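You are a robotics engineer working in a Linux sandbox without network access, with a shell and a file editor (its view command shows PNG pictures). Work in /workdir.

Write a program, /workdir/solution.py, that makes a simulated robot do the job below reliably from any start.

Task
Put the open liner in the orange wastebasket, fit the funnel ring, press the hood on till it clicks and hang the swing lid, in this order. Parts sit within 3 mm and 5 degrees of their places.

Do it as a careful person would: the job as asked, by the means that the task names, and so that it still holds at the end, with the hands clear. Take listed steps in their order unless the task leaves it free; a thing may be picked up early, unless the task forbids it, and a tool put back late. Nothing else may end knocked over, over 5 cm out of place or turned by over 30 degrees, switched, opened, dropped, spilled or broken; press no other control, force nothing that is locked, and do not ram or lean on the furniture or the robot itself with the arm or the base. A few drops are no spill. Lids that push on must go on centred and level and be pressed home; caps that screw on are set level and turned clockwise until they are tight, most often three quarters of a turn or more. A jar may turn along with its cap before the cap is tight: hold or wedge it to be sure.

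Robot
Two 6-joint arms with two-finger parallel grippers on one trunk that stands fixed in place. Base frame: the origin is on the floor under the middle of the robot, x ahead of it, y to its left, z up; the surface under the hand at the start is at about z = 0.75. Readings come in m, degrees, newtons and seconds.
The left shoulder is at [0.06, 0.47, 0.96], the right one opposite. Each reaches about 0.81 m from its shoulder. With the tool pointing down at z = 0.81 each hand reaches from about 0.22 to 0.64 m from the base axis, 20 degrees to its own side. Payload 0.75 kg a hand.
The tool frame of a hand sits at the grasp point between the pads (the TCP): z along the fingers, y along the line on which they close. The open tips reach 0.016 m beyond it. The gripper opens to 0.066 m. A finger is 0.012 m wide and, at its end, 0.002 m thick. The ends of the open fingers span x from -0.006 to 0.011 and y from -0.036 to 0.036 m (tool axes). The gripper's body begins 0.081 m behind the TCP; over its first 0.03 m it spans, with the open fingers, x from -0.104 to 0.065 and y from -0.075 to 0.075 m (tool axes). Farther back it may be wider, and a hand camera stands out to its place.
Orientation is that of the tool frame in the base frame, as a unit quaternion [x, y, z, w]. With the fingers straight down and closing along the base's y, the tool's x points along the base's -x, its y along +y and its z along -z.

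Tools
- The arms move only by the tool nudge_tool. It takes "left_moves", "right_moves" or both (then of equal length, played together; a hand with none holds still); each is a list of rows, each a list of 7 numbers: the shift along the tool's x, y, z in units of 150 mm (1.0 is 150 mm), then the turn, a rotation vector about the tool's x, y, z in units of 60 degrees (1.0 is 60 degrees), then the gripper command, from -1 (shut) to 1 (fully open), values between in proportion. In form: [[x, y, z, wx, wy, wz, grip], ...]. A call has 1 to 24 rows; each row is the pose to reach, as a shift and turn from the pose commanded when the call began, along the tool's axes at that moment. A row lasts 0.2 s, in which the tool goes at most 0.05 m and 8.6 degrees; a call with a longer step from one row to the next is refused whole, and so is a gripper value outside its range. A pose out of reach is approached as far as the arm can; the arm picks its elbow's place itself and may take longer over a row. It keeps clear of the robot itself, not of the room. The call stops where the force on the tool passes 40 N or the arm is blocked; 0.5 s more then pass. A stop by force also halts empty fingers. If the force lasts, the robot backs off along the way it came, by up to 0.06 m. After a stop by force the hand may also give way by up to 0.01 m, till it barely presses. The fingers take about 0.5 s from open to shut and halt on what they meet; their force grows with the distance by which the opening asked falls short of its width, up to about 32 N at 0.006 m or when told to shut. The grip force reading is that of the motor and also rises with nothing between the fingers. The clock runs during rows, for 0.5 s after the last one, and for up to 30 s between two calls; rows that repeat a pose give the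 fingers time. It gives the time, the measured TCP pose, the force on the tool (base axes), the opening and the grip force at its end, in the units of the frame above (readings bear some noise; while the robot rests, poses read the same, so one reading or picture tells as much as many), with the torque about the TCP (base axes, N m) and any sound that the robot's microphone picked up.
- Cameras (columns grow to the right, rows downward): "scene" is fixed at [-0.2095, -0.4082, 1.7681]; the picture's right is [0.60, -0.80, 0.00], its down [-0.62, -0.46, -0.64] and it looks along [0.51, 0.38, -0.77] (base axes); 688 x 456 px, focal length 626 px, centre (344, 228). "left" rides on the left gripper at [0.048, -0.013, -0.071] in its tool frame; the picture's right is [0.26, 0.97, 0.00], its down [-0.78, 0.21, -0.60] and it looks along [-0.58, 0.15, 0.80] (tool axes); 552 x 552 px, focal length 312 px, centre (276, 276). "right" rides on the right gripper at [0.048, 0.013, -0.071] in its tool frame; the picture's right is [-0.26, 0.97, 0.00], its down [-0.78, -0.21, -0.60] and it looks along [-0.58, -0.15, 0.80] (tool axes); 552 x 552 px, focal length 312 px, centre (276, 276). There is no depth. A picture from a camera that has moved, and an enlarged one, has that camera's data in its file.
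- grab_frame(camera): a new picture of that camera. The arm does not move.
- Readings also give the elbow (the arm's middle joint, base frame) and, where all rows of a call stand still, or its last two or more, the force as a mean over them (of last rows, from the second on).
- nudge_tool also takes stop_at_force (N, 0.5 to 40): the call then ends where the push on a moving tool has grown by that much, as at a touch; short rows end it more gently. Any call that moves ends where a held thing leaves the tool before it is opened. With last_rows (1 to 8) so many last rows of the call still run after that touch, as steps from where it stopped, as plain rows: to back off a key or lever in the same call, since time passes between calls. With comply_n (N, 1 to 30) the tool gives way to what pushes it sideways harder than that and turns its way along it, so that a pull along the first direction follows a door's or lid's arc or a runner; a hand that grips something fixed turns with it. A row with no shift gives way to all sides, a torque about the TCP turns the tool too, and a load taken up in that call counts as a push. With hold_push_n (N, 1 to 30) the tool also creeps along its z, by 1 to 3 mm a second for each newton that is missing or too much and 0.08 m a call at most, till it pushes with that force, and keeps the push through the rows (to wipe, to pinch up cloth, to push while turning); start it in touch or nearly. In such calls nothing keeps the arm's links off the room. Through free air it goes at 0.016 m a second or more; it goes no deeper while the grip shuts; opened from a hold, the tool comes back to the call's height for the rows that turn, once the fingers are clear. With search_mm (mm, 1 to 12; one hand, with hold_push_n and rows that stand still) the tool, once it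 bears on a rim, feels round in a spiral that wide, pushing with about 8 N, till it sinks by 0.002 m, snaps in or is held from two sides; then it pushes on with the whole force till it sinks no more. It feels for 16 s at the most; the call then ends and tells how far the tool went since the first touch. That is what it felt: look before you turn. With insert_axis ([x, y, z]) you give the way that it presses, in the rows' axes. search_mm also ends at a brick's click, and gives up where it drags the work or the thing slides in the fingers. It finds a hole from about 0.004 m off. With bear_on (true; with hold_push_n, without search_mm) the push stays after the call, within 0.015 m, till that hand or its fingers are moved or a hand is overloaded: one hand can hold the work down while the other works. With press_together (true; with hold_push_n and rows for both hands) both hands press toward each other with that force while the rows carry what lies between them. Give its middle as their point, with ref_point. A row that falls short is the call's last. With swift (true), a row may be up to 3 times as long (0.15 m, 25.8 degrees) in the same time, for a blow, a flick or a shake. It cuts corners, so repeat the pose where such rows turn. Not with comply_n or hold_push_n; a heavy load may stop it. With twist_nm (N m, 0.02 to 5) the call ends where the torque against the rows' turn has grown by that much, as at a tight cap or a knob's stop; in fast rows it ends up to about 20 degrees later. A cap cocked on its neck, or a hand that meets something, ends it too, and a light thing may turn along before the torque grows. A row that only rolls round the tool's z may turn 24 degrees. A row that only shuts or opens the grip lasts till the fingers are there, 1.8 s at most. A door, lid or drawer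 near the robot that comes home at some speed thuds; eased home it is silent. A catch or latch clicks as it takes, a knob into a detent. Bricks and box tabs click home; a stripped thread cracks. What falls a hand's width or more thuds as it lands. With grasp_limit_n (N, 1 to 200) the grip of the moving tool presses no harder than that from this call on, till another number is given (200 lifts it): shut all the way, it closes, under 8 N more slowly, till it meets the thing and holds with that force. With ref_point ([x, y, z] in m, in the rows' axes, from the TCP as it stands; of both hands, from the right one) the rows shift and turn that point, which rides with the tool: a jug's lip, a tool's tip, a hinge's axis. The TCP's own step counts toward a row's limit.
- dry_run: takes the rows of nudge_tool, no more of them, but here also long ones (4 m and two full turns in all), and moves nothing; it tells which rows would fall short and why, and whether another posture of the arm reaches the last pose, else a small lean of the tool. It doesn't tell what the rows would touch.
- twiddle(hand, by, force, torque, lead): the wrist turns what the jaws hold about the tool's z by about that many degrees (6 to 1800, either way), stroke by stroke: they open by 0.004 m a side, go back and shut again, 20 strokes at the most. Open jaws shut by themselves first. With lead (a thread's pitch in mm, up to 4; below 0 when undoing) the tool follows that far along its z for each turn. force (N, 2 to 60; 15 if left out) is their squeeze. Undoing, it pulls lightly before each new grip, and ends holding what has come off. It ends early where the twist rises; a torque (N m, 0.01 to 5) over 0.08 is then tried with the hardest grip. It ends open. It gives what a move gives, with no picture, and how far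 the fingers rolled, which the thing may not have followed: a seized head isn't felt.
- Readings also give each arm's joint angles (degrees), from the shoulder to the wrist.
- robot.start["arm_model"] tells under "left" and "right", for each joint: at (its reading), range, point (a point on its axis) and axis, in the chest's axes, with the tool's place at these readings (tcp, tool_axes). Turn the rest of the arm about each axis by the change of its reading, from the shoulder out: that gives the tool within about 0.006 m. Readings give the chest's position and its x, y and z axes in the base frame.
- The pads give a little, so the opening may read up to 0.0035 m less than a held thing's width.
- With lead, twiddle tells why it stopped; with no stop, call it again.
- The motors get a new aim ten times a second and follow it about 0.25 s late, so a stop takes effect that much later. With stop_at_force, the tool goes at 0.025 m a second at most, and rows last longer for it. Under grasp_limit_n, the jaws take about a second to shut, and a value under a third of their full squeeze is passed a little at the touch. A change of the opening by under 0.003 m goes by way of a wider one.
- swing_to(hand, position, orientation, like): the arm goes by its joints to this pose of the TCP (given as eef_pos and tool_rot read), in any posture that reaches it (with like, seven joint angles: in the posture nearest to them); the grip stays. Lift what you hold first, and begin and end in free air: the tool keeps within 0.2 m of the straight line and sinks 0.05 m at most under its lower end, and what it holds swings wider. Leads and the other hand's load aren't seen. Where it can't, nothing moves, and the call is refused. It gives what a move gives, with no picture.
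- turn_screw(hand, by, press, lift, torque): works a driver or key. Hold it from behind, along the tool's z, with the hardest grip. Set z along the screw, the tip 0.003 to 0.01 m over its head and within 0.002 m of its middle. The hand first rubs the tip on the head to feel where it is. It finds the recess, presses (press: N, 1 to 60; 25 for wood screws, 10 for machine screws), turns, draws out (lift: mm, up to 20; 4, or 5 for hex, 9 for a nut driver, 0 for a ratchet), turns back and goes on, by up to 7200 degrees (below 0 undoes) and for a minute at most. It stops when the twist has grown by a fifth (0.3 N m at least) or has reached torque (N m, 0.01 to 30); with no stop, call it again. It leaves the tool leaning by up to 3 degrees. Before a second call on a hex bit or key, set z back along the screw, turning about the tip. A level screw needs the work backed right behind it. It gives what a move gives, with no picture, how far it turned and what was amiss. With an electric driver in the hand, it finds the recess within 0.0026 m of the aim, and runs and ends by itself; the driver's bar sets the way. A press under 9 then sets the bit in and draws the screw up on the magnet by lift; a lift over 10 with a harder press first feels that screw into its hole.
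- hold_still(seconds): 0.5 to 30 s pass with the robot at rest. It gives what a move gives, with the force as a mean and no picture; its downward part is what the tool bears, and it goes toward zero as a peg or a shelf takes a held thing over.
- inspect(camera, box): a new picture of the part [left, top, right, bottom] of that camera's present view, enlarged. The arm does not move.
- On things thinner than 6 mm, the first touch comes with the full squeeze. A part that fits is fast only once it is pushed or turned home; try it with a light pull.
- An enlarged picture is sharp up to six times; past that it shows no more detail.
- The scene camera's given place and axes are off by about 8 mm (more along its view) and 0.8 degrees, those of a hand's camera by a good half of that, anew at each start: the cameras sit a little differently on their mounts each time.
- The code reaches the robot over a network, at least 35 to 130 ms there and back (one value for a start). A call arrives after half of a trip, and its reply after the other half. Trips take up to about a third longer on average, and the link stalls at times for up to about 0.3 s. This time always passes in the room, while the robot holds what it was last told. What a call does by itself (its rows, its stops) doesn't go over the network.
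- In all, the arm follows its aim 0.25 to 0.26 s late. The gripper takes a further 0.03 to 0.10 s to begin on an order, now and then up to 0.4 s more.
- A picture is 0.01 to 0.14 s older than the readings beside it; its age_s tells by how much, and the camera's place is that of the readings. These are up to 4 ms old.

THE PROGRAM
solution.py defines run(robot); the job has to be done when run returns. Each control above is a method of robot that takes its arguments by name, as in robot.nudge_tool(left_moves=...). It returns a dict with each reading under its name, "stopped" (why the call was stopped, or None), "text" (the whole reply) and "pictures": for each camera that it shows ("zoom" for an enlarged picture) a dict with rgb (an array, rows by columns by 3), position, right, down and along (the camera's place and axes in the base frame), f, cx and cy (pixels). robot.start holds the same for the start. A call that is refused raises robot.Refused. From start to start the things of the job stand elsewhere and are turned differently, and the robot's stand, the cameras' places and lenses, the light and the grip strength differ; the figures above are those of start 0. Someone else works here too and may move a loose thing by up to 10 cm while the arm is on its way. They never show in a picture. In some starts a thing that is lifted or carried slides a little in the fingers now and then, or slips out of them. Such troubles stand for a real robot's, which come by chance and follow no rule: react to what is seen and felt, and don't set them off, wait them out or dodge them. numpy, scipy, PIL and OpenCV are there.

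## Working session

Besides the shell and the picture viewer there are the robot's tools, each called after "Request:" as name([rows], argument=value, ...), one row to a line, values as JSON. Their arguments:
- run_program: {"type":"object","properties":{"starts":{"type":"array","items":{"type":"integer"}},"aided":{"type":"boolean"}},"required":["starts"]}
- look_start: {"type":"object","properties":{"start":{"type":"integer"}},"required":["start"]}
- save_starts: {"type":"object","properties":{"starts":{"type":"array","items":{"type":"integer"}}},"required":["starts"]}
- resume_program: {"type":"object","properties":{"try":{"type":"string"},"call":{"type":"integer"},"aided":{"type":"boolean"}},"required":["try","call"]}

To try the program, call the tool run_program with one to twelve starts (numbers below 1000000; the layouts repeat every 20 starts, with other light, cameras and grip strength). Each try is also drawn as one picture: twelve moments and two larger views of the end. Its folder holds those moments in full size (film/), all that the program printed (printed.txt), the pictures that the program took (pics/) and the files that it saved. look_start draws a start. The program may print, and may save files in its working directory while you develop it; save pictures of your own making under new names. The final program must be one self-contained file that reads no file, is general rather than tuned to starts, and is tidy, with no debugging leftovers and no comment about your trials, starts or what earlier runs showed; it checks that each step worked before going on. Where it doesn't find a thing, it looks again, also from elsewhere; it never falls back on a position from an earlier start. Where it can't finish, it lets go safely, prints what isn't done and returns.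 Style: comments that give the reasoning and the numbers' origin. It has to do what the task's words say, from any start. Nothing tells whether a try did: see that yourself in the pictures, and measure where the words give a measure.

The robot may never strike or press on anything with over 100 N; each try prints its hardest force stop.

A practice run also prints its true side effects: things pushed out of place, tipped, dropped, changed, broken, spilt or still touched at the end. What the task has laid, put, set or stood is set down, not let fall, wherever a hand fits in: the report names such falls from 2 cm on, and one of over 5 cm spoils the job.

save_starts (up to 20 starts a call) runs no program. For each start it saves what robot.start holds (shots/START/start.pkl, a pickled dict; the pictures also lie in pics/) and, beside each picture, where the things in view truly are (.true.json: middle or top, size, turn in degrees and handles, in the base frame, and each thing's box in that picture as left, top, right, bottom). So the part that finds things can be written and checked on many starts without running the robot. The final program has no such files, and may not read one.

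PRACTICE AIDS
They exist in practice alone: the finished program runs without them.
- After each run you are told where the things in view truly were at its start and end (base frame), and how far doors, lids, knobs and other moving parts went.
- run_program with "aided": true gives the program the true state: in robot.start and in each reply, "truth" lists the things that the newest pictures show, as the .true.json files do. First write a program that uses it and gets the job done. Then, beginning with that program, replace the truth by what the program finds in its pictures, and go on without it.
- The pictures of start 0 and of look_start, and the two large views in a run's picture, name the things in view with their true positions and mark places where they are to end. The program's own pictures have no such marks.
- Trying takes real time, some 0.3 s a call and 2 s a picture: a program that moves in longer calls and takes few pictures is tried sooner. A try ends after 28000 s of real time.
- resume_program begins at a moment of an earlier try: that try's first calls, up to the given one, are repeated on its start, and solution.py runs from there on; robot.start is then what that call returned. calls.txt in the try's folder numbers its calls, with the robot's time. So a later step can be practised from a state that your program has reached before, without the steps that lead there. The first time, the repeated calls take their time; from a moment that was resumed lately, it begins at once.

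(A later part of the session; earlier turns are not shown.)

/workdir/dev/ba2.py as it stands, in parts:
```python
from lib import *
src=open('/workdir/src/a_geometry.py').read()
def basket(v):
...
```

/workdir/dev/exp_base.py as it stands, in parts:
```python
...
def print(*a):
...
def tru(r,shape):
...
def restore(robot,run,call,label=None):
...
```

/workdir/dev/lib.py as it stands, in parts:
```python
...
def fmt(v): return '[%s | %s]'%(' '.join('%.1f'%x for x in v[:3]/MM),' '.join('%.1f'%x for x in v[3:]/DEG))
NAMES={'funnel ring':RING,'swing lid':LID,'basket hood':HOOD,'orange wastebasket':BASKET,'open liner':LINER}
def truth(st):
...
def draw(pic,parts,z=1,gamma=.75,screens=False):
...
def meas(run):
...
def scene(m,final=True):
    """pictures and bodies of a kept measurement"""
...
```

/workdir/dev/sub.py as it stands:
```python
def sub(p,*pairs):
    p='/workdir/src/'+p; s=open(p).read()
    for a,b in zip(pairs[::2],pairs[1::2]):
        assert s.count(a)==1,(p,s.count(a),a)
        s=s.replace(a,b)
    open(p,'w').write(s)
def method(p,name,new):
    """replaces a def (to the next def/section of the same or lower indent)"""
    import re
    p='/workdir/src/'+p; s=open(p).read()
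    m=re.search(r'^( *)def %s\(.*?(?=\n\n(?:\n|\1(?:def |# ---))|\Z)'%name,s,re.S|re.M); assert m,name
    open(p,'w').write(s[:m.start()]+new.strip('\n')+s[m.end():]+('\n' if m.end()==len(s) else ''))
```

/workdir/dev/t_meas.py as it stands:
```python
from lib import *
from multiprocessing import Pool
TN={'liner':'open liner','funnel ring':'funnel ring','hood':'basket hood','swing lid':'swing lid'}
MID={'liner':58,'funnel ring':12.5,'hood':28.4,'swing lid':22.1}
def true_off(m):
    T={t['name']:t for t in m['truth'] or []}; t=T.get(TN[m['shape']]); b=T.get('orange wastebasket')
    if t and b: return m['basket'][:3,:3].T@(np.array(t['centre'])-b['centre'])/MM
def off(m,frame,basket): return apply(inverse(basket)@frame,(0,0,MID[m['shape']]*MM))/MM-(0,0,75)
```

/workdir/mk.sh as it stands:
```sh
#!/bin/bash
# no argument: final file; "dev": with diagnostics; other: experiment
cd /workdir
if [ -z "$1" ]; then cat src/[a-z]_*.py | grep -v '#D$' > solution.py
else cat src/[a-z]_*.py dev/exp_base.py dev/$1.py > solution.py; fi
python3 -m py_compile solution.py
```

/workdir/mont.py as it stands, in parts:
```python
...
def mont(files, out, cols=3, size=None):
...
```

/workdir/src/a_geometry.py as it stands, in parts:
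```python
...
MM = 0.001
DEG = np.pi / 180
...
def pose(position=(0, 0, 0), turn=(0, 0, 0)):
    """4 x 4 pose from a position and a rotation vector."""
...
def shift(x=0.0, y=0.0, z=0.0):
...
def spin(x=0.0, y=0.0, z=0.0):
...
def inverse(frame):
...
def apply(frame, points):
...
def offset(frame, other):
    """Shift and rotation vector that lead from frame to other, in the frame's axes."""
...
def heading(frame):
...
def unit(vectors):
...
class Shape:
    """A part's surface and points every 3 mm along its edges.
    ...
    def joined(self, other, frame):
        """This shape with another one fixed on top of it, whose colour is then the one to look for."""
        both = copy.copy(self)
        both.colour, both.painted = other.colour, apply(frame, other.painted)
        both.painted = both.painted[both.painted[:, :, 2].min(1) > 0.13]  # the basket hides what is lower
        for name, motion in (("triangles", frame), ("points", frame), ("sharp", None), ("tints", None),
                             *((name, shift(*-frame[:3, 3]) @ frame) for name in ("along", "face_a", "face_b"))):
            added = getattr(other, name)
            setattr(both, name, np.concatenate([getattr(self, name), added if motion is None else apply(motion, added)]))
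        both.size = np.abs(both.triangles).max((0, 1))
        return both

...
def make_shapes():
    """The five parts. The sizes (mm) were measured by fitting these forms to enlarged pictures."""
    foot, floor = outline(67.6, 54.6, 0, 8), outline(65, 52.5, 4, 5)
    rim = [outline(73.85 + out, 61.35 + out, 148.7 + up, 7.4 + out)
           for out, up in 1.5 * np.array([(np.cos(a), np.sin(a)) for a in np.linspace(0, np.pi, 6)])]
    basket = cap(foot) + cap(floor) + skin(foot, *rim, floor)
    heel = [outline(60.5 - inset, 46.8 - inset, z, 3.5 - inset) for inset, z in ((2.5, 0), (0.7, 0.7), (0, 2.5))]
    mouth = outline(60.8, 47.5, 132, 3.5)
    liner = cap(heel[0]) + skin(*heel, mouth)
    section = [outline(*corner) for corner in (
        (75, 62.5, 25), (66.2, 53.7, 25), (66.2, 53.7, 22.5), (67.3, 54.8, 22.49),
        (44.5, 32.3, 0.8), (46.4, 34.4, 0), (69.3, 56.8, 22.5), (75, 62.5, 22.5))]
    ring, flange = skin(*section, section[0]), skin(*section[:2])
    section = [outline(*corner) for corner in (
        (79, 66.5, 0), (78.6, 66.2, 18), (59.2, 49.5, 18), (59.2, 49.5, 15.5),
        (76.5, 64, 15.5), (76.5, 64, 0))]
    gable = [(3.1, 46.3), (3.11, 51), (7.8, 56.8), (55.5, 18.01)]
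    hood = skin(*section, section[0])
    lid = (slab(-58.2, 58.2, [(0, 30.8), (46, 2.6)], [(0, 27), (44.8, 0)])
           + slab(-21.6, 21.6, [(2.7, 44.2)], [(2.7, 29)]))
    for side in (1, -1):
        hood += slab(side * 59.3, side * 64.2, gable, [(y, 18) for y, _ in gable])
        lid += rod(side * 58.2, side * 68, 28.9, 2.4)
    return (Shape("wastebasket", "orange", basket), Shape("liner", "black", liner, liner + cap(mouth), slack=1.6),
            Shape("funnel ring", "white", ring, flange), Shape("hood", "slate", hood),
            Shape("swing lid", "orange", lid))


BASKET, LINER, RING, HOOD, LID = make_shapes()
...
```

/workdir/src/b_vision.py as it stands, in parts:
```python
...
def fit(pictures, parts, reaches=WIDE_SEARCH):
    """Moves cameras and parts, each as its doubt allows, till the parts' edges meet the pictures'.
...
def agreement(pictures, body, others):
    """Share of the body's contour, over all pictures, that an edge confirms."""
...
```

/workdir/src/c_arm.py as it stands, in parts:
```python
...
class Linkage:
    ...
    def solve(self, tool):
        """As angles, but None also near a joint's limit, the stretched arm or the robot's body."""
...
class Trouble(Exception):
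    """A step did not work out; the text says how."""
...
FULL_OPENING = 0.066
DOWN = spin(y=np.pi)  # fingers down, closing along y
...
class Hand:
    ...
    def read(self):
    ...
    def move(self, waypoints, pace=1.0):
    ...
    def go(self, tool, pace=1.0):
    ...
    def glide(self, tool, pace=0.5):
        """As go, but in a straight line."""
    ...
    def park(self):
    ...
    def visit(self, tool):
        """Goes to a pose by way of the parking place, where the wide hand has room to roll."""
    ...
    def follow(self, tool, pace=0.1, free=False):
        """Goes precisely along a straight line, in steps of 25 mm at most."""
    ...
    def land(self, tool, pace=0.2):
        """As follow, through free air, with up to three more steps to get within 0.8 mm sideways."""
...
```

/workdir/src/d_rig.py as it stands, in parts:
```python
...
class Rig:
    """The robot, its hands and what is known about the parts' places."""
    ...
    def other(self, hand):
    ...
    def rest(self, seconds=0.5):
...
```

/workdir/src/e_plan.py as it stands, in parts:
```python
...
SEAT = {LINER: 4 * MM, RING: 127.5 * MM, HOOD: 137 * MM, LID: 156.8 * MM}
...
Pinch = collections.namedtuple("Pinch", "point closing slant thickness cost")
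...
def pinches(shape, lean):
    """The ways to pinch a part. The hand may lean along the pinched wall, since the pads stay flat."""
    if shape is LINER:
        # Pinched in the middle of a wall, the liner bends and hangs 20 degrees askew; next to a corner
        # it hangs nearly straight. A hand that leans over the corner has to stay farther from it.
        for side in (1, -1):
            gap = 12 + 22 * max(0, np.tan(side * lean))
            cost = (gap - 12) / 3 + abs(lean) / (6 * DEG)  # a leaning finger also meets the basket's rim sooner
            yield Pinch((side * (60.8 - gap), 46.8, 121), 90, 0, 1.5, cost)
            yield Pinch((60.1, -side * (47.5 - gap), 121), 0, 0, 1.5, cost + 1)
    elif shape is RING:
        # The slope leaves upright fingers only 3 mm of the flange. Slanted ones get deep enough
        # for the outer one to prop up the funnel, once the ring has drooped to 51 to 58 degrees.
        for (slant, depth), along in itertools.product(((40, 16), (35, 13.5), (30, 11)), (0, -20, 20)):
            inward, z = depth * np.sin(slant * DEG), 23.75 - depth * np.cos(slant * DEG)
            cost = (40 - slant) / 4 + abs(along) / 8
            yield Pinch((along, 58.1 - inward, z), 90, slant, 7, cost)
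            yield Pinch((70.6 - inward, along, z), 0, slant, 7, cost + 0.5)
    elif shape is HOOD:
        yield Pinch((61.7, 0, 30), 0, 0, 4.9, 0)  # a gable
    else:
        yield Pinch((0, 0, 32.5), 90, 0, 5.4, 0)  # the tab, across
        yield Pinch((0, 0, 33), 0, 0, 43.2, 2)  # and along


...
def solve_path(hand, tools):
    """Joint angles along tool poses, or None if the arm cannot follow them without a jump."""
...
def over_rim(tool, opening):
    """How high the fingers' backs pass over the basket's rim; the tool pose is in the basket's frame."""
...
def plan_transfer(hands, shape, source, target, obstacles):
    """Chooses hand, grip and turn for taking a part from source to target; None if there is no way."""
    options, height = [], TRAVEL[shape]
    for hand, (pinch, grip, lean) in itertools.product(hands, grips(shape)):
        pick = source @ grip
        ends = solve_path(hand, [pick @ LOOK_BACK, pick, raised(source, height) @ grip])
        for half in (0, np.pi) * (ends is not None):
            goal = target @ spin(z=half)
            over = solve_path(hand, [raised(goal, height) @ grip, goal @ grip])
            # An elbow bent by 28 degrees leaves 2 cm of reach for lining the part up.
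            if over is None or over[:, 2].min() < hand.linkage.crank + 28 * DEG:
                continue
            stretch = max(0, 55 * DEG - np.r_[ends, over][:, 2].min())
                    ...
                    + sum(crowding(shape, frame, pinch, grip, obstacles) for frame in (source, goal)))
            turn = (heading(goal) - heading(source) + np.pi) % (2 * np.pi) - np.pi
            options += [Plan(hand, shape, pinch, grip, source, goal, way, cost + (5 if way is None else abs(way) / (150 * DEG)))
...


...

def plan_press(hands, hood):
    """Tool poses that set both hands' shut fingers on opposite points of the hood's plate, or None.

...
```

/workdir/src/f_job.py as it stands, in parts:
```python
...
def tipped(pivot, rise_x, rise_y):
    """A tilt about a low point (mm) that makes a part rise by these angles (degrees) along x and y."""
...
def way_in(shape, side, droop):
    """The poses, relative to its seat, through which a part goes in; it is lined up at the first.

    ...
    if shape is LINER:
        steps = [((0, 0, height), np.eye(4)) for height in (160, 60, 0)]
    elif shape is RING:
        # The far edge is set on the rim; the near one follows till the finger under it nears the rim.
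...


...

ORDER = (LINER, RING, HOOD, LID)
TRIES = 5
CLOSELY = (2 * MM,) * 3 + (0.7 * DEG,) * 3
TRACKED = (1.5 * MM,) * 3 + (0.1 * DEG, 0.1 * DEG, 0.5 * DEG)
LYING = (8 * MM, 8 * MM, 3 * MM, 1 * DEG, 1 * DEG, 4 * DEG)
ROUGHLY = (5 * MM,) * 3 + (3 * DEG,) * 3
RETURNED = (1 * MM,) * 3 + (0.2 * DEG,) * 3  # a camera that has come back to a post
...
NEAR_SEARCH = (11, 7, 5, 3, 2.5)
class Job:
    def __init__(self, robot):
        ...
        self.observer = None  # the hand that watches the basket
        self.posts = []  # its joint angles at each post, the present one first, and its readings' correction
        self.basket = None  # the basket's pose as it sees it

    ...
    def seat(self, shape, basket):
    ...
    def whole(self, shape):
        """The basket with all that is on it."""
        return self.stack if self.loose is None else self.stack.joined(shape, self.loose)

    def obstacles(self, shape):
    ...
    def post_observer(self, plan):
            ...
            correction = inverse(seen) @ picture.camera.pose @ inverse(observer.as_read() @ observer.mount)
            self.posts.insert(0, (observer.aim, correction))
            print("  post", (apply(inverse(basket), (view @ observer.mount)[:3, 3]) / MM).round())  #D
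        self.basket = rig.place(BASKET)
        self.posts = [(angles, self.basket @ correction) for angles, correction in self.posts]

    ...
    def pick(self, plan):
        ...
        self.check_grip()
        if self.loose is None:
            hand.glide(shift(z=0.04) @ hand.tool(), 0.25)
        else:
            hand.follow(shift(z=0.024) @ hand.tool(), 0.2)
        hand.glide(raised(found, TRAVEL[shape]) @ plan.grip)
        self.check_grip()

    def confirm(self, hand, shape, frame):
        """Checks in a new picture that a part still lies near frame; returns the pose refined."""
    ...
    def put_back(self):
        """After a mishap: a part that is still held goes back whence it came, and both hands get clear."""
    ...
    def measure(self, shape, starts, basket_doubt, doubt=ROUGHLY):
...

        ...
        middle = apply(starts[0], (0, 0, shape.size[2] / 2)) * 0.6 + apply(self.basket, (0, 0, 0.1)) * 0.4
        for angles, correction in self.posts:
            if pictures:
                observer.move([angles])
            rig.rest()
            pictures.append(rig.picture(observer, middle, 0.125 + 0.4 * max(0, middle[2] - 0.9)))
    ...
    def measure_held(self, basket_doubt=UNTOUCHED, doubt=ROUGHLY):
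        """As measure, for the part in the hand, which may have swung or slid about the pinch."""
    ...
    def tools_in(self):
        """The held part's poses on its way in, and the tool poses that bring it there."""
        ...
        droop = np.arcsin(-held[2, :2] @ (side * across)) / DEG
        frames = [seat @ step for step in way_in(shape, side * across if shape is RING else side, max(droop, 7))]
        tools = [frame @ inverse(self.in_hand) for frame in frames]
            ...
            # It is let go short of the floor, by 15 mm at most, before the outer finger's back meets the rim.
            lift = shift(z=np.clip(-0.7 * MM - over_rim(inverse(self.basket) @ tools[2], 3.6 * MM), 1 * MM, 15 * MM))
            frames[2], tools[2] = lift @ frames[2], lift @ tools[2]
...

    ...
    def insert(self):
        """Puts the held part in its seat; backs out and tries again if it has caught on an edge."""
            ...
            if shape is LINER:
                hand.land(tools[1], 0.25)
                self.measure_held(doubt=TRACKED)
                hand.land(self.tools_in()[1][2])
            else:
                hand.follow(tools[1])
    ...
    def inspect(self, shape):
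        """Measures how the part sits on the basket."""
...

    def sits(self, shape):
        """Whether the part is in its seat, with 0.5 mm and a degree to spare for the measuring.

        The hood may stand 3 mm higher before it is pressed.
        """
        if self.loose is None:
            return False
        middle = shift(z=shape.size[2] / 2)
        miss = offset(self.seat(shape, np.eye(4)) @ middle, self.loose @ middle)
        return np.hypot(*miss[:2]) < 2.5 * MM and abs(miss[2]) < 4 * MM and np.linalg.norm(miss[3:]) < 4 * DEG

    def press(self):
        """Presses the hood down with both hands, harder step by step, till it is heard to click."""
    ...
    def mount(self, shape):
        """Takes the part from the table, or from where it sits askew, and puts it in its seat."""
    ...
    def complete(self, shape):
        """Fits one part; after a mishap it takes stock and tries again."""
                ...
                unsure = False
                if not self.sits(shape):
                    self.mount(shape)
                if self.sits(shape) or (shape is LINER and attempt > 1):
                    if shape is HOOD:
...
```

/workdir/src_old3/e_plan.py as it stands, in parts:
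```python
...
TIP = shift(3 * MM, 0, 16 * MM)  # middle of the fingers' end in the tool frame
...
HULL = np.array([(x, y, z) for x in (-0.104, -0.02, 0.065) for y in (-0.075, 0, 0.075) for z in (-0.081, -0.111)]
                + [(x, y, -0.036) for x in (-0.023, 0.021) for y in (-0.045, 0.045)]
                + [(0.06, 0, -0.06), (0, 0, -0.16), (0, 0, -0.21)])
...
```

```bash
cd /workdir/dev && python3 - <<'E'
from sub import *
sub('e_plan.py','''def plan_press(hands, hood):''','''def plan_nudge(hands, wall):
    """The hand and tool pose that lay one pad flat on the basket's rim from outside, or None.

    The frame wall has its origin where the finger ends and its y axis outward. The hand is wide
    open, so the other finger is in the ring's hole. A pad that overhangs a little pushes best.
    """
    options = []
    for hand, lean, slant, flip in itertools.product(hands, range(-48, 49, 8), (-8, 0, 8), (0, np.pi)):
        tool = (wall @ spin(x=-slant * DEG) @ shift(y=-FULL_OPENING / 2) @ spin(y=lean * DEG)
                @ spin(z=flip) @ DOWN @ inverse(TIP))
        path = solve_path(hand, [shift(z=up) @ shift(*out * wall[:3, 1]) @ tool
                                 for up, out in ((0.05, 0.02), (0, 0.02), (0, -0.005))])
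        if path is not None:
            stretch = max(0, 55 * DEG - path[:, 2].min()) / (8 * DEG)
            jut = max(0, apply(tool, HULL)[:, 0].max() - wall[0, 3] - 0.06) / 0.02
            options.append(((lean / 22) ** 2 + (slant + 8) / 6 + stretch + jut, hand, tool))
    return min(options, key=lambda option: option[0])[1:] if options else None


def plan_press(hands, hood):''',
'''            yield Pinch((side * (60.8 - gap), 46.8, 121), 90, 0, 1.5, cost)
            yield Pinch((60.1, -side * (47.5 - gap), 121), 0, 0, 1.5, cost + 1)
''','''            for slant in (0, -8):  # slanted, a finger gets between liner and basket more easily
                yield Pinch((side * (60.8 - gap), 46.8, 121), 90, slant, 1.5, cost - slant / 2)
                yield Pinch((60.1, -side * (47.5 - gap), 121), 0, slant, 1.5, cost - slant / 2 + 1)
''',
'''            turn = (heading(goal) - heading(source) + np.pi)''','''            if shape is LINER and np.linalg.norm((source - target)[:3, 3]) < 0.03:  # it stands in the basket
                cost += max(0, 4 - over_rim(shift(z=SEAT[LINER]) @ inverse(target) @ pick, 7.5 * MM) / MM)
            turn = (heading(goal) - heading(source) + np.pi)''')
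sub('f_job.py','''        steps = [((0, 0, height), np.eye(4)) for height in (160, 60, 0)]
''','''        # Leaning away from the outer finger, it leaves that 8 mm more room at the basket's rim.
        low = tipped((58 * x, 44.3 * y, 0), -3 * x, -3 * y)
        steps = [((0, 0, height), low) for height in (160, 40, 1.5)]
''',
'''way_in(shape, side * across if shape is RING else side, max(droop, 7))]''','''way_in(shape, side * across if shape in (LINER, RING) else side, max(droop, 7))]''',
'''            lift = shift(z=np.clip(-0.7 * MM - over_rim(inverse(self.basket) @ tools[2], 3.6 * MM), 1 * MM, 15 * MM))''',
'''            lift = shift(z=np.clip(3 * MM - over_rim(inverse(self.basket) @ tools[2], 4.5 * MM), 0, 13 * MM))''',
'''                hand.land(tools[1], 0.25)
                self.measure_held(doubt=TRACKED)
                hand.land(self.tools_in()[1][2])
''','''                hand.land(tools[1], 0.25)
                hand.land(tools[2])
''',
'''        return self.stack if self.loose is None else self.stack.joined(shape, self.loose)
''','''        if self.loose is None:
            return self.stack
        both = self.stack.joined(shape, self.loose)
        both.slack = 1.3 * MM  # the part's pose is known no better
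        return both
''',
'''        self.posts = []  # its joint angles at each post, the present one first, and its readings' correction
''','''        self.posts = []  # its tool pose at each post, the present one first, and its readings' correction
''',
'''            self.posts.insert(0, (observer.aim, correction))''','''            self.posts.insert(0, (view, correction))''',
'''        self.posts = [(angles, self.basket @ correction) for angles, correction in self.posts]''','''        self.posts = [(view, self.basket @ correction) for view, correction in self.posts]''',
'''        for angles, correction in self.posts:
            if pictures:
                observer.move([angles])
''','''        for view, correction in self.posts:
            if pictures:
                observer.go(view)
            elif np.linalg.norm((view - observer.tool())[:3, 3]) > 0.03:
                observer.visit(view)
''',
'''    def press(self):''','''    def juts(self):
        """The basket's walls over which the ring's flange juts out, worst first: by how much, and
        the frame, in the basket's, at which to push."""
        found = []
        for quarter in range(4):
            wall, (length, width) = spin(z=quarter * np.pi / 2), np.roll(RING.size[:2], quarter)
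            edge = inverse(wall) @ self.loose @ wall
            ends = apply(edge, [(side * 0.6 * length, width, RING.size[2]) for side in (1, -1)])[:, 1] - width
            # A ring that is turned is pushed toward the end that juts out more.
            along = 0.6 * length * (ends[0] - ends[1]) / np.abs(ends).sum()
            found.append((ends.max(), wall @ shift(along, width, BASKET.size[2] - 7 * MM)))
        return sorted((entry for entry in found if entry[0] > 2.2 * MM), key=lambda entry: -entry[0])

    def centre_ring(self):
        """The finger that leaves from under the ring tends to drag it along, so that it perches on the
        rim. A pad pushes it back till the rim stops the pad; it then drops into its seat."""
        rig = self.rig
        jut, wall = self.juts()[0]
        choice = plan_nudge(rig.hands, self.basket @ wall)
        if choice is None:
            raise Trouble("neither hand can push the ring to the middle")
        hand, tool = choice
        print("== nudge", hand.name, "%.1f" % (jut / MM), fmt(offset(self.basket @ wall, tool @ DOWN)), rig.reading["time_s"])  #D
        rig.other(hand).park()
        hand.opening = FULL_OPENING
        outward = (self.basket @ wall)[:3, 1]
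        start = shift(*outward * (jut + 7 * MM))
        hand.visit(shift(z=0.05) @ start @ tool)
        ring = self.basket @ self.loose
        tool = self.confirm(hand, RING, ring) @ inverse(ring) @ tool
        hand.land(start @ tool)
        hand.follow(shift(*outward * -3 * MM) @ tool)  # 3 mm more than it takes, for the arm's errors
        rig.rest(); tru(rig.reading, RING)  #D
        hand.follow(shift(*outward * 5 * MM) @ tool)
        hand.glide(shift(z=0.035) @ hand.tool(), 0.3)
        hand.park()
        self.inspect(RING)

    def press(self):''')
E
cat > t_nudge.py <<'E'
from lib import *
for st in range(20):
    start=pickle.load(open(f'/workdir/shots/{st}/start.pkl','rb'))
    class R: pass
    R.start=start; rig=Rig(R); B=truth(st)[BASKET]; out=[]
    for q in range(4):
        l,w=np.roll(RING.size[:2],q); wall=B@spin(z=q*np.pi/2)@shift(0,w,.143); c=plan_nudge(rig.hands,wall)
        out.append('NONE' if c is None else '%s l%3.0f s%2.0f e%3.0f'%(c[0].name[0],np.arcsin(c[1][:3,2]@wall[:3,0])/DEG,-np.arcsin(c[1][:3,2]@wall[:3,1])/DEG,(c[0].linkage.solve(c[1])[2]-c[0].linkage.crank)/DEG))
    print(st,B[:2,3].round(2),' | '.join(out))
E
python3 t_nudge.py
```

```text
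0 [0.4  0.02] l l 16 s-8 e 56 | l l  8 s-8 e 50 | l l -8 s-8 e 48 | r l-16 s-8 e 42
1 [0.4  0.03] l l-16 s-8 e 62 | r l-16 s-8 e 48 | l l 16 s-8 e 62 | r l 24 s-7 e 55
2 [ 0.44 -0.03] r l-24 s-7 e 55 | l l 32 s-7 e 43 | r l 16 s-8 e 47 | r l-16 s-8 e 49
3 [ 0.48 -0.1 ] r l-24 s-7 e 54 | r l-16 s-8 e 56 | r l 24 s-7 e 52 | r l  8 s-8 e 51
4 [ 0.43 -0.06] r l -8 s-8 e 51 | r l-16 s-8 e 57 | r l 16 s-8 e 58 | r l -0 s-8 e 45
5 [ 0.46 -0.07] r l -8 s-0 e 44 | r l-16 s-8 e 58 | l l 40 s-6 e 52 | r l 32 s 0 e 78
6 [0.57 0.01] l l-40 s-6 e 40 | r l-40 s-6 e 37 | l l 48 s-5 e 46 | r l 48 s-5 e 39
7 [ 0.39 -0.1 ] r l  0 s-8 e 64 | r l  8 s-8 e 67 | r l  0 s-8 e 62 | r l -8 s-8 e 73
8 [0.42 0.03] r l-24 s-7 e 54 | l l  8 s-8 e 50 | r l 24 s-7 e 54 | l l-24 s-7 e 64
9 [0.42 0.02] l l  8 s-8 e 43 | r l 24 s-7 e 56 | l l-16 s-8 e 53 | r l-24 s-7 e 50
10 [ 0.38 -0.  ] l l-16 s-8 e 58 | r l-16 s-8 e 59 | l l  8 s-8 e 46 | l l -0 s-0 e 48
11 [0.4  0.05] l l -8 s-8 e 58 | r l-24 s-7 e 47 | l l  8 s-8 e 56 | l l 16 s-8 e 61
12 [ 0.34 -0.09] r l 16 s-8 e 84 | r l  0 s-8 e 73 | r l -8 s-8 e 78 | r l  0 s-8 e 69
13 [ 0.4 -0.1] r l -8 s-8 e 68 | r l -8 s-8 e 62 | r l 16 s-8 e 76 | r l  0 s-8 e 62
14 [0.45 0.01] l l 24 s 0 e 47 | l l-16 s-8 e 45 | r l-24 s-7 e 44 | l l 24 s-7 e 50
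15 [ 0.4 -0.1] r l-16 s-8 e 71 | r l  0 s-8 e 60 | r l  8 s-8 e 66 | r l  8 s-8 e 73
16 [0.32 0.03] l l 16 s-8 e 48 | l l-16 s-8 e 76 | l l  0 s-8 e 58 | l l  8 s-8 e 71
17 [0.5  0.05] l l 24 s 0 e 43 | l l-24 s-7 e 55 | r l-40 s-6 e 42 | l l 32 s-7 e 56
18 [ 0.49 -0.04] r l-32 s-7 e 43 | r l-32 s-7 e 57 | l l 40 s-6 e 42 | r l 16 s-8 e 43
19 [ 0.34 -0.06] r l  0 s-8 e 62 | r l  8 s-8 e 61 | r l  8 s-8 e 72 | r l-16 s-8 e 73
```

```bash
cd /workdir/dev && python3 - <<'E'
from sub import *
sub('f_job.py','''            ends = apply(edge, [(side * 0.6 * length, width, RING.size[2]) for side in (1, -1)])[:, 1] - width
            # A ring that is turned is pushed toward the end that juts out more.
''','''            _, ends, heights = apply(edge, [(side * 0.6 * length, width, RING.size[2]) for side in (1, -1)]).T
            # An edge that stays up is perched on the rim. A turned ring is pushed where it juts out more.
            ends = ends - width + max(0, heights.min() - SEAT[RING] - RING.size[2] - 3 * MM) / 4
''',
'''                if not self.sits(shape):
                    self.mount(shape)
''','''                if not self.sits(shape) and not self.can_nudge(shape):
                    self.mount(shape)
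                for _ in range(3):
                    if self.can_nudge(shape):
                        nudges += 1
                        self.centre_ring()
''',
'''    def centre_ring(self):''','''    def can_nudge(self, shape):
        """Whether the part is the ring and lies off the middle, but by no more than a push can mend."""
        if shape is not RING or self.loose is None:
            return False
        miss = offset(self.seat(RING, np.eye(4)), self.loose)
        return bool(self.juts()) and np.hypot(*miss[:2]) < 0.025 and np.linalg.norm(miss[3:]) < 12 * DEG

    def centre_ring(self):''','''                        nudges += 1
''','')
E
cat > exp11.py <<'E'
def main(robot):
    t=robot.start['time_s']
    run,call=('021_start0',143) if abs(robot.start['truth_hint'] if 0 else t-T0)<.2 else ('021_start9',141)
    job,_=restore(robot,run,call)
    o=job.observer; job.posts=[(o.linkage.tool(a+o.error),c) for a,c in job.posts]
    job.inspect(RING)
    for s in (RING,HOOD,LID): job.complete(s)
    job.put_back()
E
grep "^143 " ../runs/021_start0/calls.txt; grep "^141 " ../runs/021_start9/calls.txt
```

```text
143 286.5 s hold_still
141 286.8 s nudge_tool
```

```bash
cd /workdir/dev && python3 - <<'E'
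import pickle
for r,k in (('021_start0',143),('021_start9',141)):
    L=pickle.load(open(f'/workdir/runs/{r}/log.pkl','rb')); C=open(f'/workdir/runs/{r}/calls.txt').read().split('\n')
    print(len(L),len(C))
    for i in range(k-2,k+3): print(i,L[i][0],L[i][2].get('time_s'),'|',C[i-1])
    print([i for i in range(1,len(L)) if L[i][0] not in C[min(i-1,len(C)-1)]][:5])
    print([ (i,L[i][0],C[i-1]) for i in range(1,k) if abs((L[i][2].get('time_s') or float(C[i-1].split()[1]))-float(C[i-1].split()[1]))>.11][:3])
E
```

```text
216 216
141 nudge_tool 283.9 | 141 283.9 s nudge_tool
142 hold_still 285.5 | 142 285.5 s hold_still
143 hold_still 286.5 | 143 286.5 s hold_still
144 inspect None | 144 286.6 s inspect
145 nudge_tool 288.8 | 145 288.8 s nudge_tool
[]
[]
208 208
139 grab_frame None | 139 270.7 s grab_frame
140 nudge_tool 283.4 | 140 283.4 s nudge_tool
141 nudge_tool 286.8 | 141 286.8 s nudge_tool
142 nudge_tool 288.0 | 142 288.0 s nudge_tool
143 nudge_tool 292.1 | 143 292.1 s nudge_tool
[]
[]
```

```bash
cd /workdir/dev && cat >> exp_base.py <<'E'
def resume(robot,*cands):
    def gap(c): return abs(float(open('/workdir/runs/%s/calls.txt'%c[0]).read().split('\n')[c[1]-1].split()[1])-robot.start['time_s'])
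    c=min(cands,key=gap); print('resumed',c,'%.2f'%gap(c)); now=robot.start
    job,args=restore(robot,*c); robot.base=c[1]
    if 'left_eef_pos' in now: job.rig.reading=now
    return job,args
E
sed -i 's/STATES.append((len(r.log)-1,label,b.getvalue())); print(.  @.,len(r.log)-1,label)/k=len(r.log)-1+r.__dict__.get("base",0); STATES.append((k,label,b.getvalue())); print("  @",k,label)/' exp_base.py
cat > exp11.py <<'E'
def main(robot):
    job,_=resume(robot,('021_start0',141),('021_start9',143))
    o=job.observer; job.posts=[(o.linkage.tool(a+o.error),c) for a,c in job.posts]
    job.inspect(RING)
    try:
        for s in (RING,HOOD,LID): job.complete(s)
    except Trouble as t: print('giving up',t)
    job.put_back()
E
cd .. && ./mk.sh exp11
```

```text
(no output)
```

Request:
resume_program(try="021_start9", call=143, aided=true)

```text
start 9: the program ran to its end; ended at 1133 s after 339 calls; force stops 0; side effects: none; picture: runs/022_start9/film.png
truly, at the start (base frame, m): open liner middle [0.37, 0.205, 0.808]; desk bin top [0.419, 0.024, 0.754], turned -14.0 degrees; funnel ring middle [0.42, -0.158, 0.762], turned 89.0 degrees; swing lid middle [0.352, 0.397, 0.772], turned 107.0 degrees; basket hood middle [0.442, -0.411, 0.778], turned 9.0 degrees; orange wastebasket middle [0.419, 0.024, 0.825], turned -14.0 degrees; paper cup middle [0.67, 0.12, 0.806], turned -90.0 degrees; spare bin bag middle [0.612, 0.276, 0.757]
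truly, at the end (base frame, m): open liner middle [0.422, 0.027, 0.814]; desk bin top [0.418, 0.031, 0.754], turned -14.0 degrees; funnel ring middle [0.418, 0.03, 0.89], turned 167.0 degrees; swing lid middle [0.352, 0.397, 0.772], turned 107.0 degrees; basket hood middle [0.418, 0.03, 0.917], turned -13.0 degrees; basket leaflet middle [0.518, 0.571, 0.857], turned -89.0 degrees
truly, parts that move: spray bottle trigger turns from 0 (shut) to 20 (open) degrees: -0 at the start, -0 to -0 on the way, -0 at the end
resumed ('021_start9', 143) 0.00
The hood sits askew; once more.
The hood sits askew; once more.
The hood sits askew; once more.
The hood sits askew; once more.
The hood sits askew; once more.
giving up the hood is not in place after 5 tries
cpu 317
```

```bash
cd /workdir && ls runs | tail -3 && grep -v 'seen \|relocate\|  post\|landed\|  @' runs/022_start9/diag.txt | sed 's/ basket \[0\.[0-9]*, .*//; s/  */ /g' | cut -c1-170 | head -70
```

```text
021_start7
021_start9
022_start9
resumed ('021_start9', 143) 0.00
 fit 5 of 5 0.75/448 0.86/207 0.74/448 0.93/243 cam [-0.1 -0.2 -0.2 | 0.1 -0.0 -0.1] basket [-1.3 0.4 -0.0 | -0.2 0.0 0.2]
 sits [-1.4 5.1 5.5 | 4.0 -0.6 -0.4]
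 TRUE funnel ring [ 2.3 -4.6 70. ] yaw 0.0 tilt 4 0 
== nudge left 5.1 [7.3 -34.7 9.8 | 7.9 16.0 1.1] 304.3
 confirm 0.94/228 [0.6 1.1 5.7 | 0.6 -0.3 0.3]
 TRUE funnel ring [ 1. 0.3 67. ] yaw 0.0 tilt 2 0 
 fit 5 of 1 0.79/423 0.95/140 0.72/427 0.85/168 cam [-0.1 0.2 0.2 | 0.1 0.0 0.1] basket [1.2 -0.1 0.1 | -0.0 -0.2 -0.1]
 sits [1.5 0.3 -0.2 | 0.4 0.2 -1.9]
 TRUE funnel ring [-1. -0.3 65. ] yaw -2.0 tilt 0 0 
== nudge right 2.8 [-7.3 -34.7 9.8 | -24.8 -12.4 176.7] 354.0
 confirm 0.86/191 [-1.8 3.5 1.0 | 0.3 0.3 -0.0]
 TRUE funnel ring [ 2.2 -0.4 65. ] yaw -2.0 tilt 0 0 
 fit 5 of 5 0.74/421 0.86/162 0.78/401 0.96/143 cam [-0.2 -0.9 0.4 | 0.2 0.0 -0.1] basket [-0.3 -0.5 0.1 | -0.1 -0.1 0.2]
 sits [-0.3 0.8 -0.2 | 0.5 0.2 -1.6]
 TRUE funnel ring [ 1.5 -1.7 65. ] yaw -1.0 tilt 0 0 
== hood ['r 61,0/0 l24 t -24 c1'] 410.7
 confirm 0.91/215 [-0.5 0.2 -1.0 | -0.1 0.1 0.1]
 confirm 0.93/197 [-0.2 0.4 -0.1 | -0.1 -0.1 0.0]
 width 0.0044 33.0
 fit 11 of 8 0.80/482 0.58/379 0.65/466 0.76/342 0.83/103 0.89/164 cam [-3.4 -2.1 0.5 | 0.4 -0.1 -0.2] basket [0.0 -0.0 0.1 | 0.0 -0.0 -0.0]
 in hand [-3.2 5.0 -6.5 | -0.9 -0.2 0.2] at [-2.3 5.3 49.2 | -0.7 -0.2 0.9] 0.0044
 TRUE hood [ -1. 3.9 139. ] yaw 1.0 tilt 0 0 
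 miss [-13.8 17.1 14.2 | -5.6 -4.2 0.9]
 fit 11 of 3 0.82/478 0.74/367 0.64/493 0.78/440 0.69/105 0.99/95 cam [-2.9 -1.1 0.6 | 0.6 -0.3 -0.5] basket [-0.1 0.0 0.0 | 0.0 -0.0 0.0]
 in hand [-3.4 5.6 -6.8 | -0.8 -0.6 0.4] at [11.0 -9.6 33.1 | 4.9 3.6 0.3] 0.0044
 TRUE hood [ 14.1 -13.8 122. ] yaw 0.0 tilt 7 0 
 miss [0.6 0.8 0.4 | 0.1 -0.4 0.3]
 fit 1 of 1 0.79/456 0.62/262 0.75/418 0.59/224 0.75/102 0.79/71 cam [-5.5 -2.1 0.9 | 1.0 0.2 0.6] basket [0.4 -0.7 0.1 | 0.3 0.0 -0.1]
 in hand [-3.4 6.4 -5.8 | -0.6 -0.3 0.5] at [-1.1 1.2 7.6 | 0.5 0.5 -0.3] 0.0044
 TRUE hood [ 0. 0. 97.] yaw -1.0 tilt 1 0 
 went in [0.9 -0.8 2.6 | 0.5 0.5 -0.3] highest 3.9 [-1.0, -0.7, -1.3]
 fit 1 of 1 0.67/458 0.66/202 0.84/535 0.75/231 cam [-1.0 -0.8 -0.3 | -0.1 0.1 -0.0] basket [0.5 1.1 -0.1 | 0.1 0.1 0.1]
 sits [0.4 -1.8 4.5 | -0.3 0.4 -0.4]
 TRUE hood [ 0. 0. 92.] yaw 0.0 tilt 0 0 
The hood sits askew; once more.
== hood ['l 61,0/0 l 8 t 0 c0'] 559.5
 confirm 0.72/526 [-1.0 -1.1 -0.2 | -0.1 0.2 0.2]
 confirm 0.76/515 [-1.6 0.6 5.1 | -0.1 0.0 0.2]
 confirm 0.68/393 [0.2 0.4 -0.4 | 0.1 0.1 0.1]
 confirm 0.70/391 [0.3 0.1 -0.3 | -0.9 0.1 0.3]
 confirm 0.73/272 [0.2 0.9 -0.3 | -0.1 0.1 -0.3]
 confirm 0.77/273 [0.2 1.1 -0.6 | 0.6 0.2 -0.3]
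 width 0.0046 33.3
 fit 11 of 2 0.68/468 0.66/337 0.79/506 0.66/332 0.92/104 0.77/182 cam [-3.0 -4.6 3.2 | 0.7 -0.4 1.1] basket [0.2 -0.4 0.1 | 0.2 0.1 0.4]
 in hand [-3.7 4.6 -7.6 | 1.5 -0.5 -0.9] at [2.1 0.9 36.5 | -0.1 -0.7 -1.5] 0.0046
 TRUE hood [ -1. -0.3 128. ] yaw -1.0 tilt 1 0 
 miss [12.7 -9.8 2.1 | 4.7 3.4 -1.5]
 fit 11 of 6 0.80/484 0.65/262 0.67/448 0.74/334 0.93/103 0.70/169 cam [-3.8 -4.3 1.4 | 0.7 0.2 1.0] basket [-0.1 -0.3 0.1 | 0.1 -0.0 0.2]
 in hand [-4.1 4.9 -5.3 | 1.8 -0.1 -0.6] at [-11.6 11.8 32.2 | -4.6 -3.5 0.2] 0.0046
 TRUE hood [ 13.8 -12.9 121. ] yaw 1.0 tilt 6 0 
 miss [-1.2 1.4 -0.3 | 0.2 0.5 0.2]
 fit 1 of 1 0.76/400 0.66/177 0.85/470 0.60/157 0.90/103 0.94/96 cam [-3.0 -2.8 0.8 | 0.7 0.3 0.8] basket [0.8 -0.9 0.2 | 0.1 0.1 1.1]
 in hand [-2.7 4.6 -4.9 | 1.8 -0.1 -0.7] at [2.0 0.5 2.8 | 0.0 -0.1 -1.4] 0.0046
 TRUE hood [ 0. 0. 92.] yaw 0.0 tilt 0 0 
 went in [-0.0 2.5 -2.2 | 0.0 -0.1 -1.4] highest -2.1 [2.6, -3.2, -1.3]
 fit 5 of 3 0.84/495 0.49/162 0.85/459 0.65/193 cam [-0.6 -2.1 0.8 | -0.1 0.1 0.2] basket [0.1 -2.2 0.1 | 0.3 0.1 -2.7]
 sits [1.1 3.2 4.2 | -0.4 -0.3 1.3]
 TRUE hood [ 0. 0. 92.] yaw 0.0 tilt 0 0 
The hood sits askew; once more.
== hood ['l 61,0/0 l 8 t -1 c1'] 721.5
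 confirm 0.80/518 [2.6 -5.3 5.0 | 0.9 0.5 0.2]
 confirm 0.83/315 [0.3 0.7 -1.2 | 0.0 0.1 0.2]
 confirm 0.87/271 [0.2 0.5 -0.1 | -0.2 0.0 0.1]
 width 0.0046 33.1
 fit 11 of 1 0.74/472 0.61/439 0.75/487 0.60/362 0.89/100 0.62/189 cam [-4.5 -8.0 1.5 | -1.0 -0.3 1.7] basket [0.0 0.4 0.0 | -0.2 0.1 0.9]
 in hand [-4.9 5.8 -5.8 | -0.5 -0.8 -1.0] at [-1.7 4.8 48.9 | 0.0 -0.5 -1.7] 0.0046
 TRUE hood [ 2. -3.6 139. ] yaw -1.0 tilt 0 0 
 miss [9.8 -7.0 15.1 | 4.7 3.6 -1.7]
 fit 11 of 8 0.62/491 0.83/293 0.75/455 0.61/337 0.85/100 0.62/173 cam [-4.5 -6.7 -0.1 | -0.2 0.2 0.9] basket [0.0 -0.0 0.0 | -0.1 -0.0 0.6]
```

```bash
cd /workdir/dev && python3 - <<'E'
from t_meas import *
M=meas('022_start9')
for k,m in enumerate(M):
    t=true_off(m); print(k,m['shape'],m['held'],None if t is None else (off(m,m['frame'],m['basket'])-t).round(1),[(apply(inverse(m['basket']),p[3][:3,3])/MM).round().tolist() for p in m['pics'][:2]])
m=M[6]; pics,bodies=scene(m)
mont([draw(p,bodies,z=1.5) for p in pics],'/workdir/v/see.png',2)
E
```

```text
0 funnel ring False [ 0.7 -0.4  0.4] [[-4.0, -187.0, 424.0], [230.0, -141.0, 345.0]]
1 funnel ring False [ 0.4 -0.1 -0.2] [[234.0, -140.0, 350.0], [-2.0, -186.0, 425.0]]
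2 funnel ring False [ 1.  -1.  -0.2] [[-1.0, -189.0, 422.0], [231.0, -142.0, 342.0]]
3 hood True [ 1.4 -1.9  0.6] [[0.0, -190.0, 423.0], [134.0, -237.0, 350.0]]
4 hood True [ 1.2 -1.9  1.3] [[134.0, -237.0, 345.0], [2.0, -193.0, 427.0]]
5 hood True [ 0.8 -1.6  1. ] [[2.0, -188.0, 426.0], [132.0, -232.0, 348.0]]
6 hood False [ 0.8 -2.5  2.9] [[131.0, -233.0, 349.0], [0.0, -190.0, 428.0]]
7 hood True [ 1.   0.3 -1.1] [[230.0, 217.0, 395.0], [10.0, 225.0, 323.0]]
8 hood True [0.5 0.5 1.5] [[10.0, 225.0, 324.0], [231.0, 217.0, 383.0]]
9 hood True [ 2.2 -0.1  1.2] [[233.0, 214.0, 386.0], [12.0, 225.0, 325.0]]
10 hood False [1.4 2.4 2.6] [[0.0, 230.0, 323.0], [221.0, 229.0, 384.0]]
11 hood True [0.3 1.6 0.3] [[222.0, 226.0, 387.0], [2.0, 228.0, 326.0]]
12 hood True [0.5 1.8 0.2] [[4.0, 227.0, 318.0], [224.0, 220.0, 385.0]]
13 hood True [-0.3  1.7  1.7] [[222.0, 222.0, 385.0], [5.0, 229.0, 322.0]]
14 hood False [0.3 3.9 2.2] [[-1.0, 231.0, 323.0], [217.0, 228.0, 383.0]]
15 hood True [-1.1  1.9  0.8] [[223.0, 223.0, 389.0], [3.0, 228.0, 317.0]]
16 hood True [-0.2  1.7  0.1] [[5.0, 229.0, 322.0], [225.0, 220.0, 383.0]]
17 hood True [-0.5  2.6  1.2] [[225.0, 222.0, 383.0], [6.0, 232.0, 320.0]]
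18 hood False [-0.1  4.   2.4] [[-1.0, 232.0, 322.0], [218.0, 226.0, 384.0]]
19 hood True [-0.5  2.   0.4] [[224.0, 219.0, 389.0], [8.0, 231.0, 319.0]]
20 hood True [0.2 1.8 1.5] [[8.0, 227.0, 324.0], [227.0, 216.0, 385.0]]
21 hood True [0.8 2.5 1.4] [[227.0, 217.0, 385.0], [10.0, 230.0, 322.0]]
22 hood False [-0.   2.9  2.1] [[4.0, 230.0, 323.0], [221.0, 222.0, 384.0]]
```

View /workdir/v/see.png

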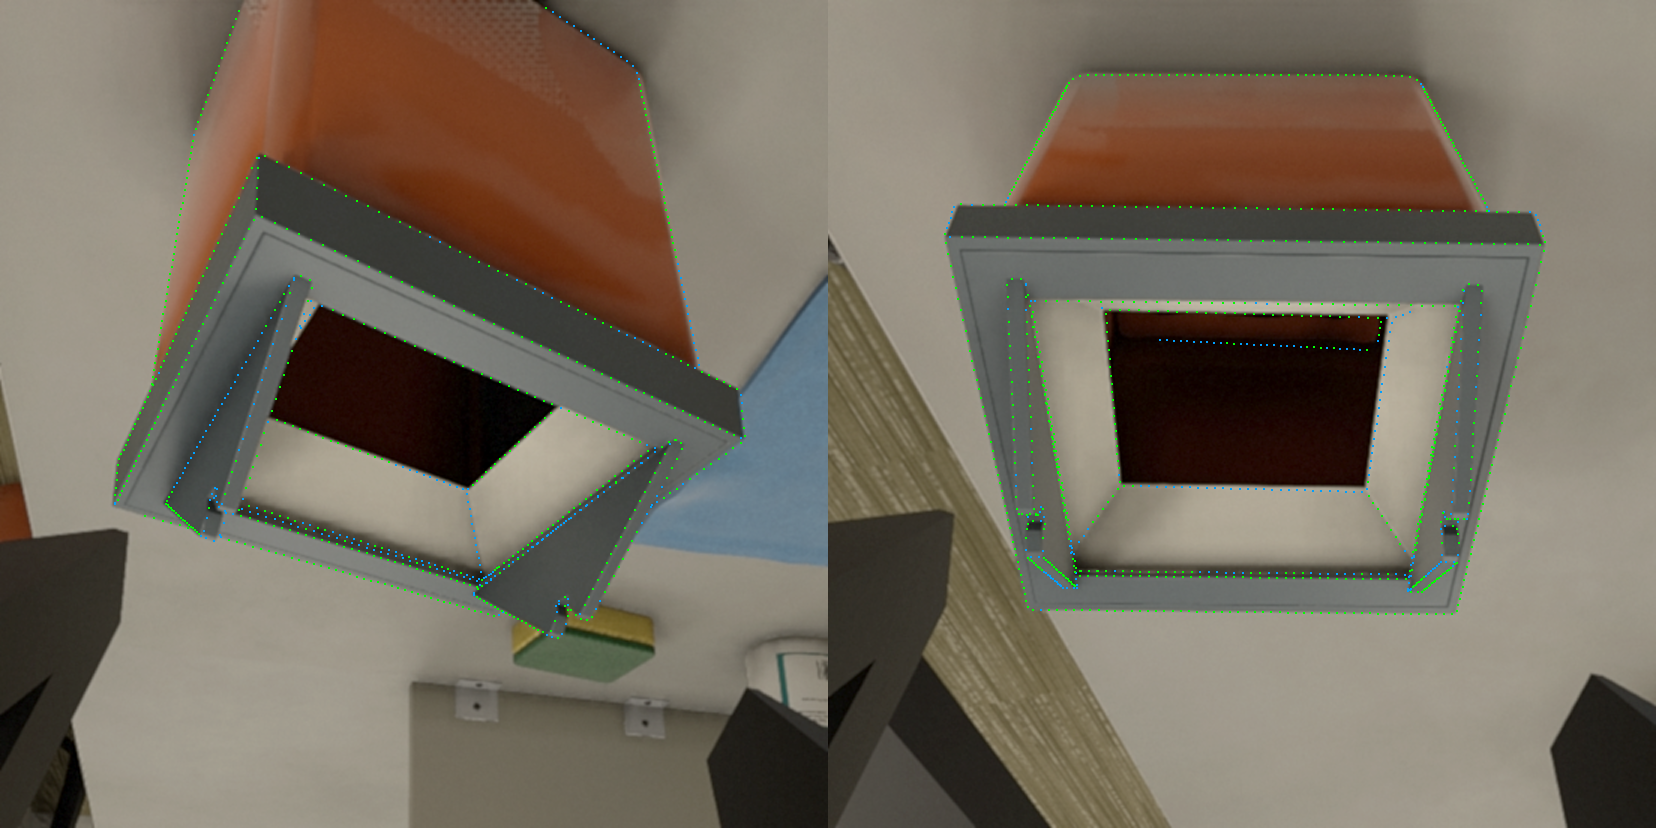

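```bash
cd /workdir/dev && python3 - <<'E'
from t_meas import *
for st in (9,0,3):
  print([(t['name'],t.get('size')) for t in json.load(open(f'/workdir/shots/{st}/pics/000_scene.true.json'))['things'] if t['name'] in NAMES])
E
cat > t_scale.py <<'E'
from t_meas import *
def job(a):
    run,k,sc=a; m=meas(run)[k]; t=true_off(m)
    if t is None: return None
    pics,(a,b)=scene(m,False); a.shape=Shape('x',a.shape.colour,a.shape.triangles/MM*sc,slack=a.shape.slack/MM)
    fit(pics,[a,b],NEAR_SEARCH); e=off(m,a.pose,b.pose)-t
    v=unit(apply(inverse(b.pose),np.mean([p.camera.pose[:3,3] for p in pics[:2]],0))*(1,1,0))
    return e[:2]@v[:2],e[0]*v[1]-e[1]*v[0],e[2],agreement(pics[:2],a,[a,b])
if __name__=='__main__':
  with Pool(2) as P:
    for held in (False,True):
      ks=[k for k,m in enumerate(meas('022_start9')) if m['shape']=='hood' and m['held']==held][:8]
      for sc in ((1,1,1),(1.006,1.006,1),(1.012,1.012,1),(1.012,1.006,1),(1.006,1.012,1)):
        r=np.array([x for x in P.map(job,[('022_start9',k,sc) for k in ks]) if x]); print(held,sc,r.mean(0).round(2),r.std(0).round(2))
E
OMP_NUM_THREADS=1 python3 t_scale.py
```

```text
[('open liner', None), ('funnel ring', [0.15, 0.125, 0.025]), ('swing lid', [0.136, 0.092, 0.044]), ('basket hood', [0.158, 0.133, 0.057]), ('orange wastebasket', [0.15, 0.125, 0.15])]
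[('open liner', None), ('funnel ring', [0.15, 0.125, 0.025]), ('swing lid', [0.136, 0.092, 0.044]), ('basket hood', [0.158, 0.133, 0.057]), ('orange wastebasket', [0.15, 0.125, 0.15])]
[('open liner', None), ('funnel ring', [0.15, 0.125, 0.025]), ('swing lid', [0.136, 0.092, 0.044]), ('basket hood', [0.158, 0.133, 0.057]), ('orange wastebasket', [0.15, 0.125, 0.15])]
False (1, 1, 1) [ 2.67 -1.05  2.32  0.82] [0.84 0.67 0.38 0.03]
False (1.006, 1.006, 1) [ 2.13 -0.66  1.98  0.82] [0.37 0.77 0.17 0.03]
False (1.012, 1.012, 1) [ 1.14 -0.51  1.26  0.82] [0.39 0.5  0.21 0.03]
False (1.012, 1.006, 1) [ 1.58 -0.66  1.49  0.82] [0.31 0.61 0.16 0.03]
False (1.006, 1.012, 1) [ 1.57 -0.65  1.71  0.8 ] [0.65 0.45 0.3  0.03]
True (1, 1, 1) [ 1.42 -0.09  0.67  0.74] [0.69 0.82 0.87 0.03]
True (1.006, 1.006, 1) [ 0.9  -0.01  0.45  0.75] [0.67 0.72 0.83 0.02]
True (1.012, 1.012, 1) [ 0.4  -0.    0.23  0.77] [0.75 0.6  0.85 0.02]
True (1.012, 1.006, 1) [ 0.68 -0.03  0.33  0.77] [0.73 0.59 0.86 0.02]
True (1.006, 1.012, 1) [ 0.52 -0.02  0.28  0.75] [0.66 0.75 0.83 0.02]
```

```bash
cd /workdir/dev && python3 - <<'E'
from sub import *
sub('a_geometry.py','''        (79, 66.5, 0), (78.6, 66.2, 18), (59.2''','''        (79.2, 66.7, 0), (79.1, 66.6, 18), (59.2''',
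'''        for name, motion in (("triangles", frame), ("points", frame), ("sharp", None), ("tints", None),
                             *((name, shift(*-frame[:3, 3]) @ frame) for name in ("along", "face_a", "face_b"))):
            added = getattr(other, name)
            setattr(both, name, np.concatenate([getattr(self, name), added if motion is None else apply(motion, added)]))
''','''        both.triangles = np.concatenate([self.triangles, apply(frame, other.triangles)])
        firm = (self.tints != "black") & (self.tints != "white")  # liner and ring may be pushed by the next part
        added = {"points": apply(frame, other.points), "sharp": other.sharp, "tints": other.tints,
                 **{name: getattr(other, name) @ frame[:3, :3].T for name in ("along", "face_a", "face_b")}}
        for name, values in added.items():
            setattr(both, name, np.concatenate([getattr(self, name)[firm], values]))
''')
method('f_job.py','sits','''
    def sits(self, shape):
        """Whether the part is in its seat."""
        if self.loose is None:
            return False
        middle = shift(z=shape.size[2] / 2)
        miss = offset(self.seat(shape, np.eye(4)) @ middle, self.loose @ middle)
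        sizes = np.r_[np.hypot(*miss[:2]) / MM, miss[2] / MM, miss[3:] / DEG]
        return (np.abs(sizes) < SEATED[shape]).all()
''')
sub('f_job.py','''ORDER = (LINER, RING, HOOD, LID)
''','''ORDER = (LINER, RING, HOOD, LID)
# How far a seated part may seem off: sideways and in height (mm), and about x, y and z (degrees).
# Liner and ring have play, and get the task's 3 mm less the measuring's error. Hood and lid have
# next to none: they are either home, or one end is up by 8 mm or more.
SEATED = {LINER: (2.6, 4, 3, 3, 4), RING: (2.6, 2.5, 1.6, 1.6, 3), HOOD: (6, 8, 3, 2.5, 4), LID: (5, 5, 6, 2.5, 3)}
''')
E
grep "  @\|^==" ../runs/022_start9/diag.txt | head -14 | tr '\n' ';'
```

```text
  @ 143 inspect;  @ 150 complete;== nudge left 5.1 [7.3 -34.7 9.8 | 7.9 16.0 1.1] 304.3;  @ 161 inspect;== nudge right 2.8 [-7.3 -34.7 9.8 | -24.8 -12.4 176.7] 354.0;  @ 185 inspect;  @ 194 complete;== hood ['r 61,0/0 l24 t -24 c1'] 410.7;  @ 202 pick;  @ 218 insert;  @ 243 release;  @ 247 inspect;== hood ['l 61,0/0 l 8 t   0 c0'] 559.5;  @ 263 pick;
```

```bash
cd /workdir/dev && wc -l ../runs/022_start9/calls.txt && sed -n '1p;247p' ../runs/022_start9/calls.txt && cat > exp11.py <<'E'
def main(robot):
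    job,_=resume(robot,('022_start9',247))
    job.inspect(HOOD)
    try:
        for s in (HOOD,LID): job.complete(s)
    except Trouble as t: print('giving up',t)
    job.put_back()
TRIES=2
E
cd .. && ./mk.sh exp11
```

```text
482 ../runs/022_start9/calls.txt
1 4.2 s nudge_tool
247 551.0 s nudge_tool
```

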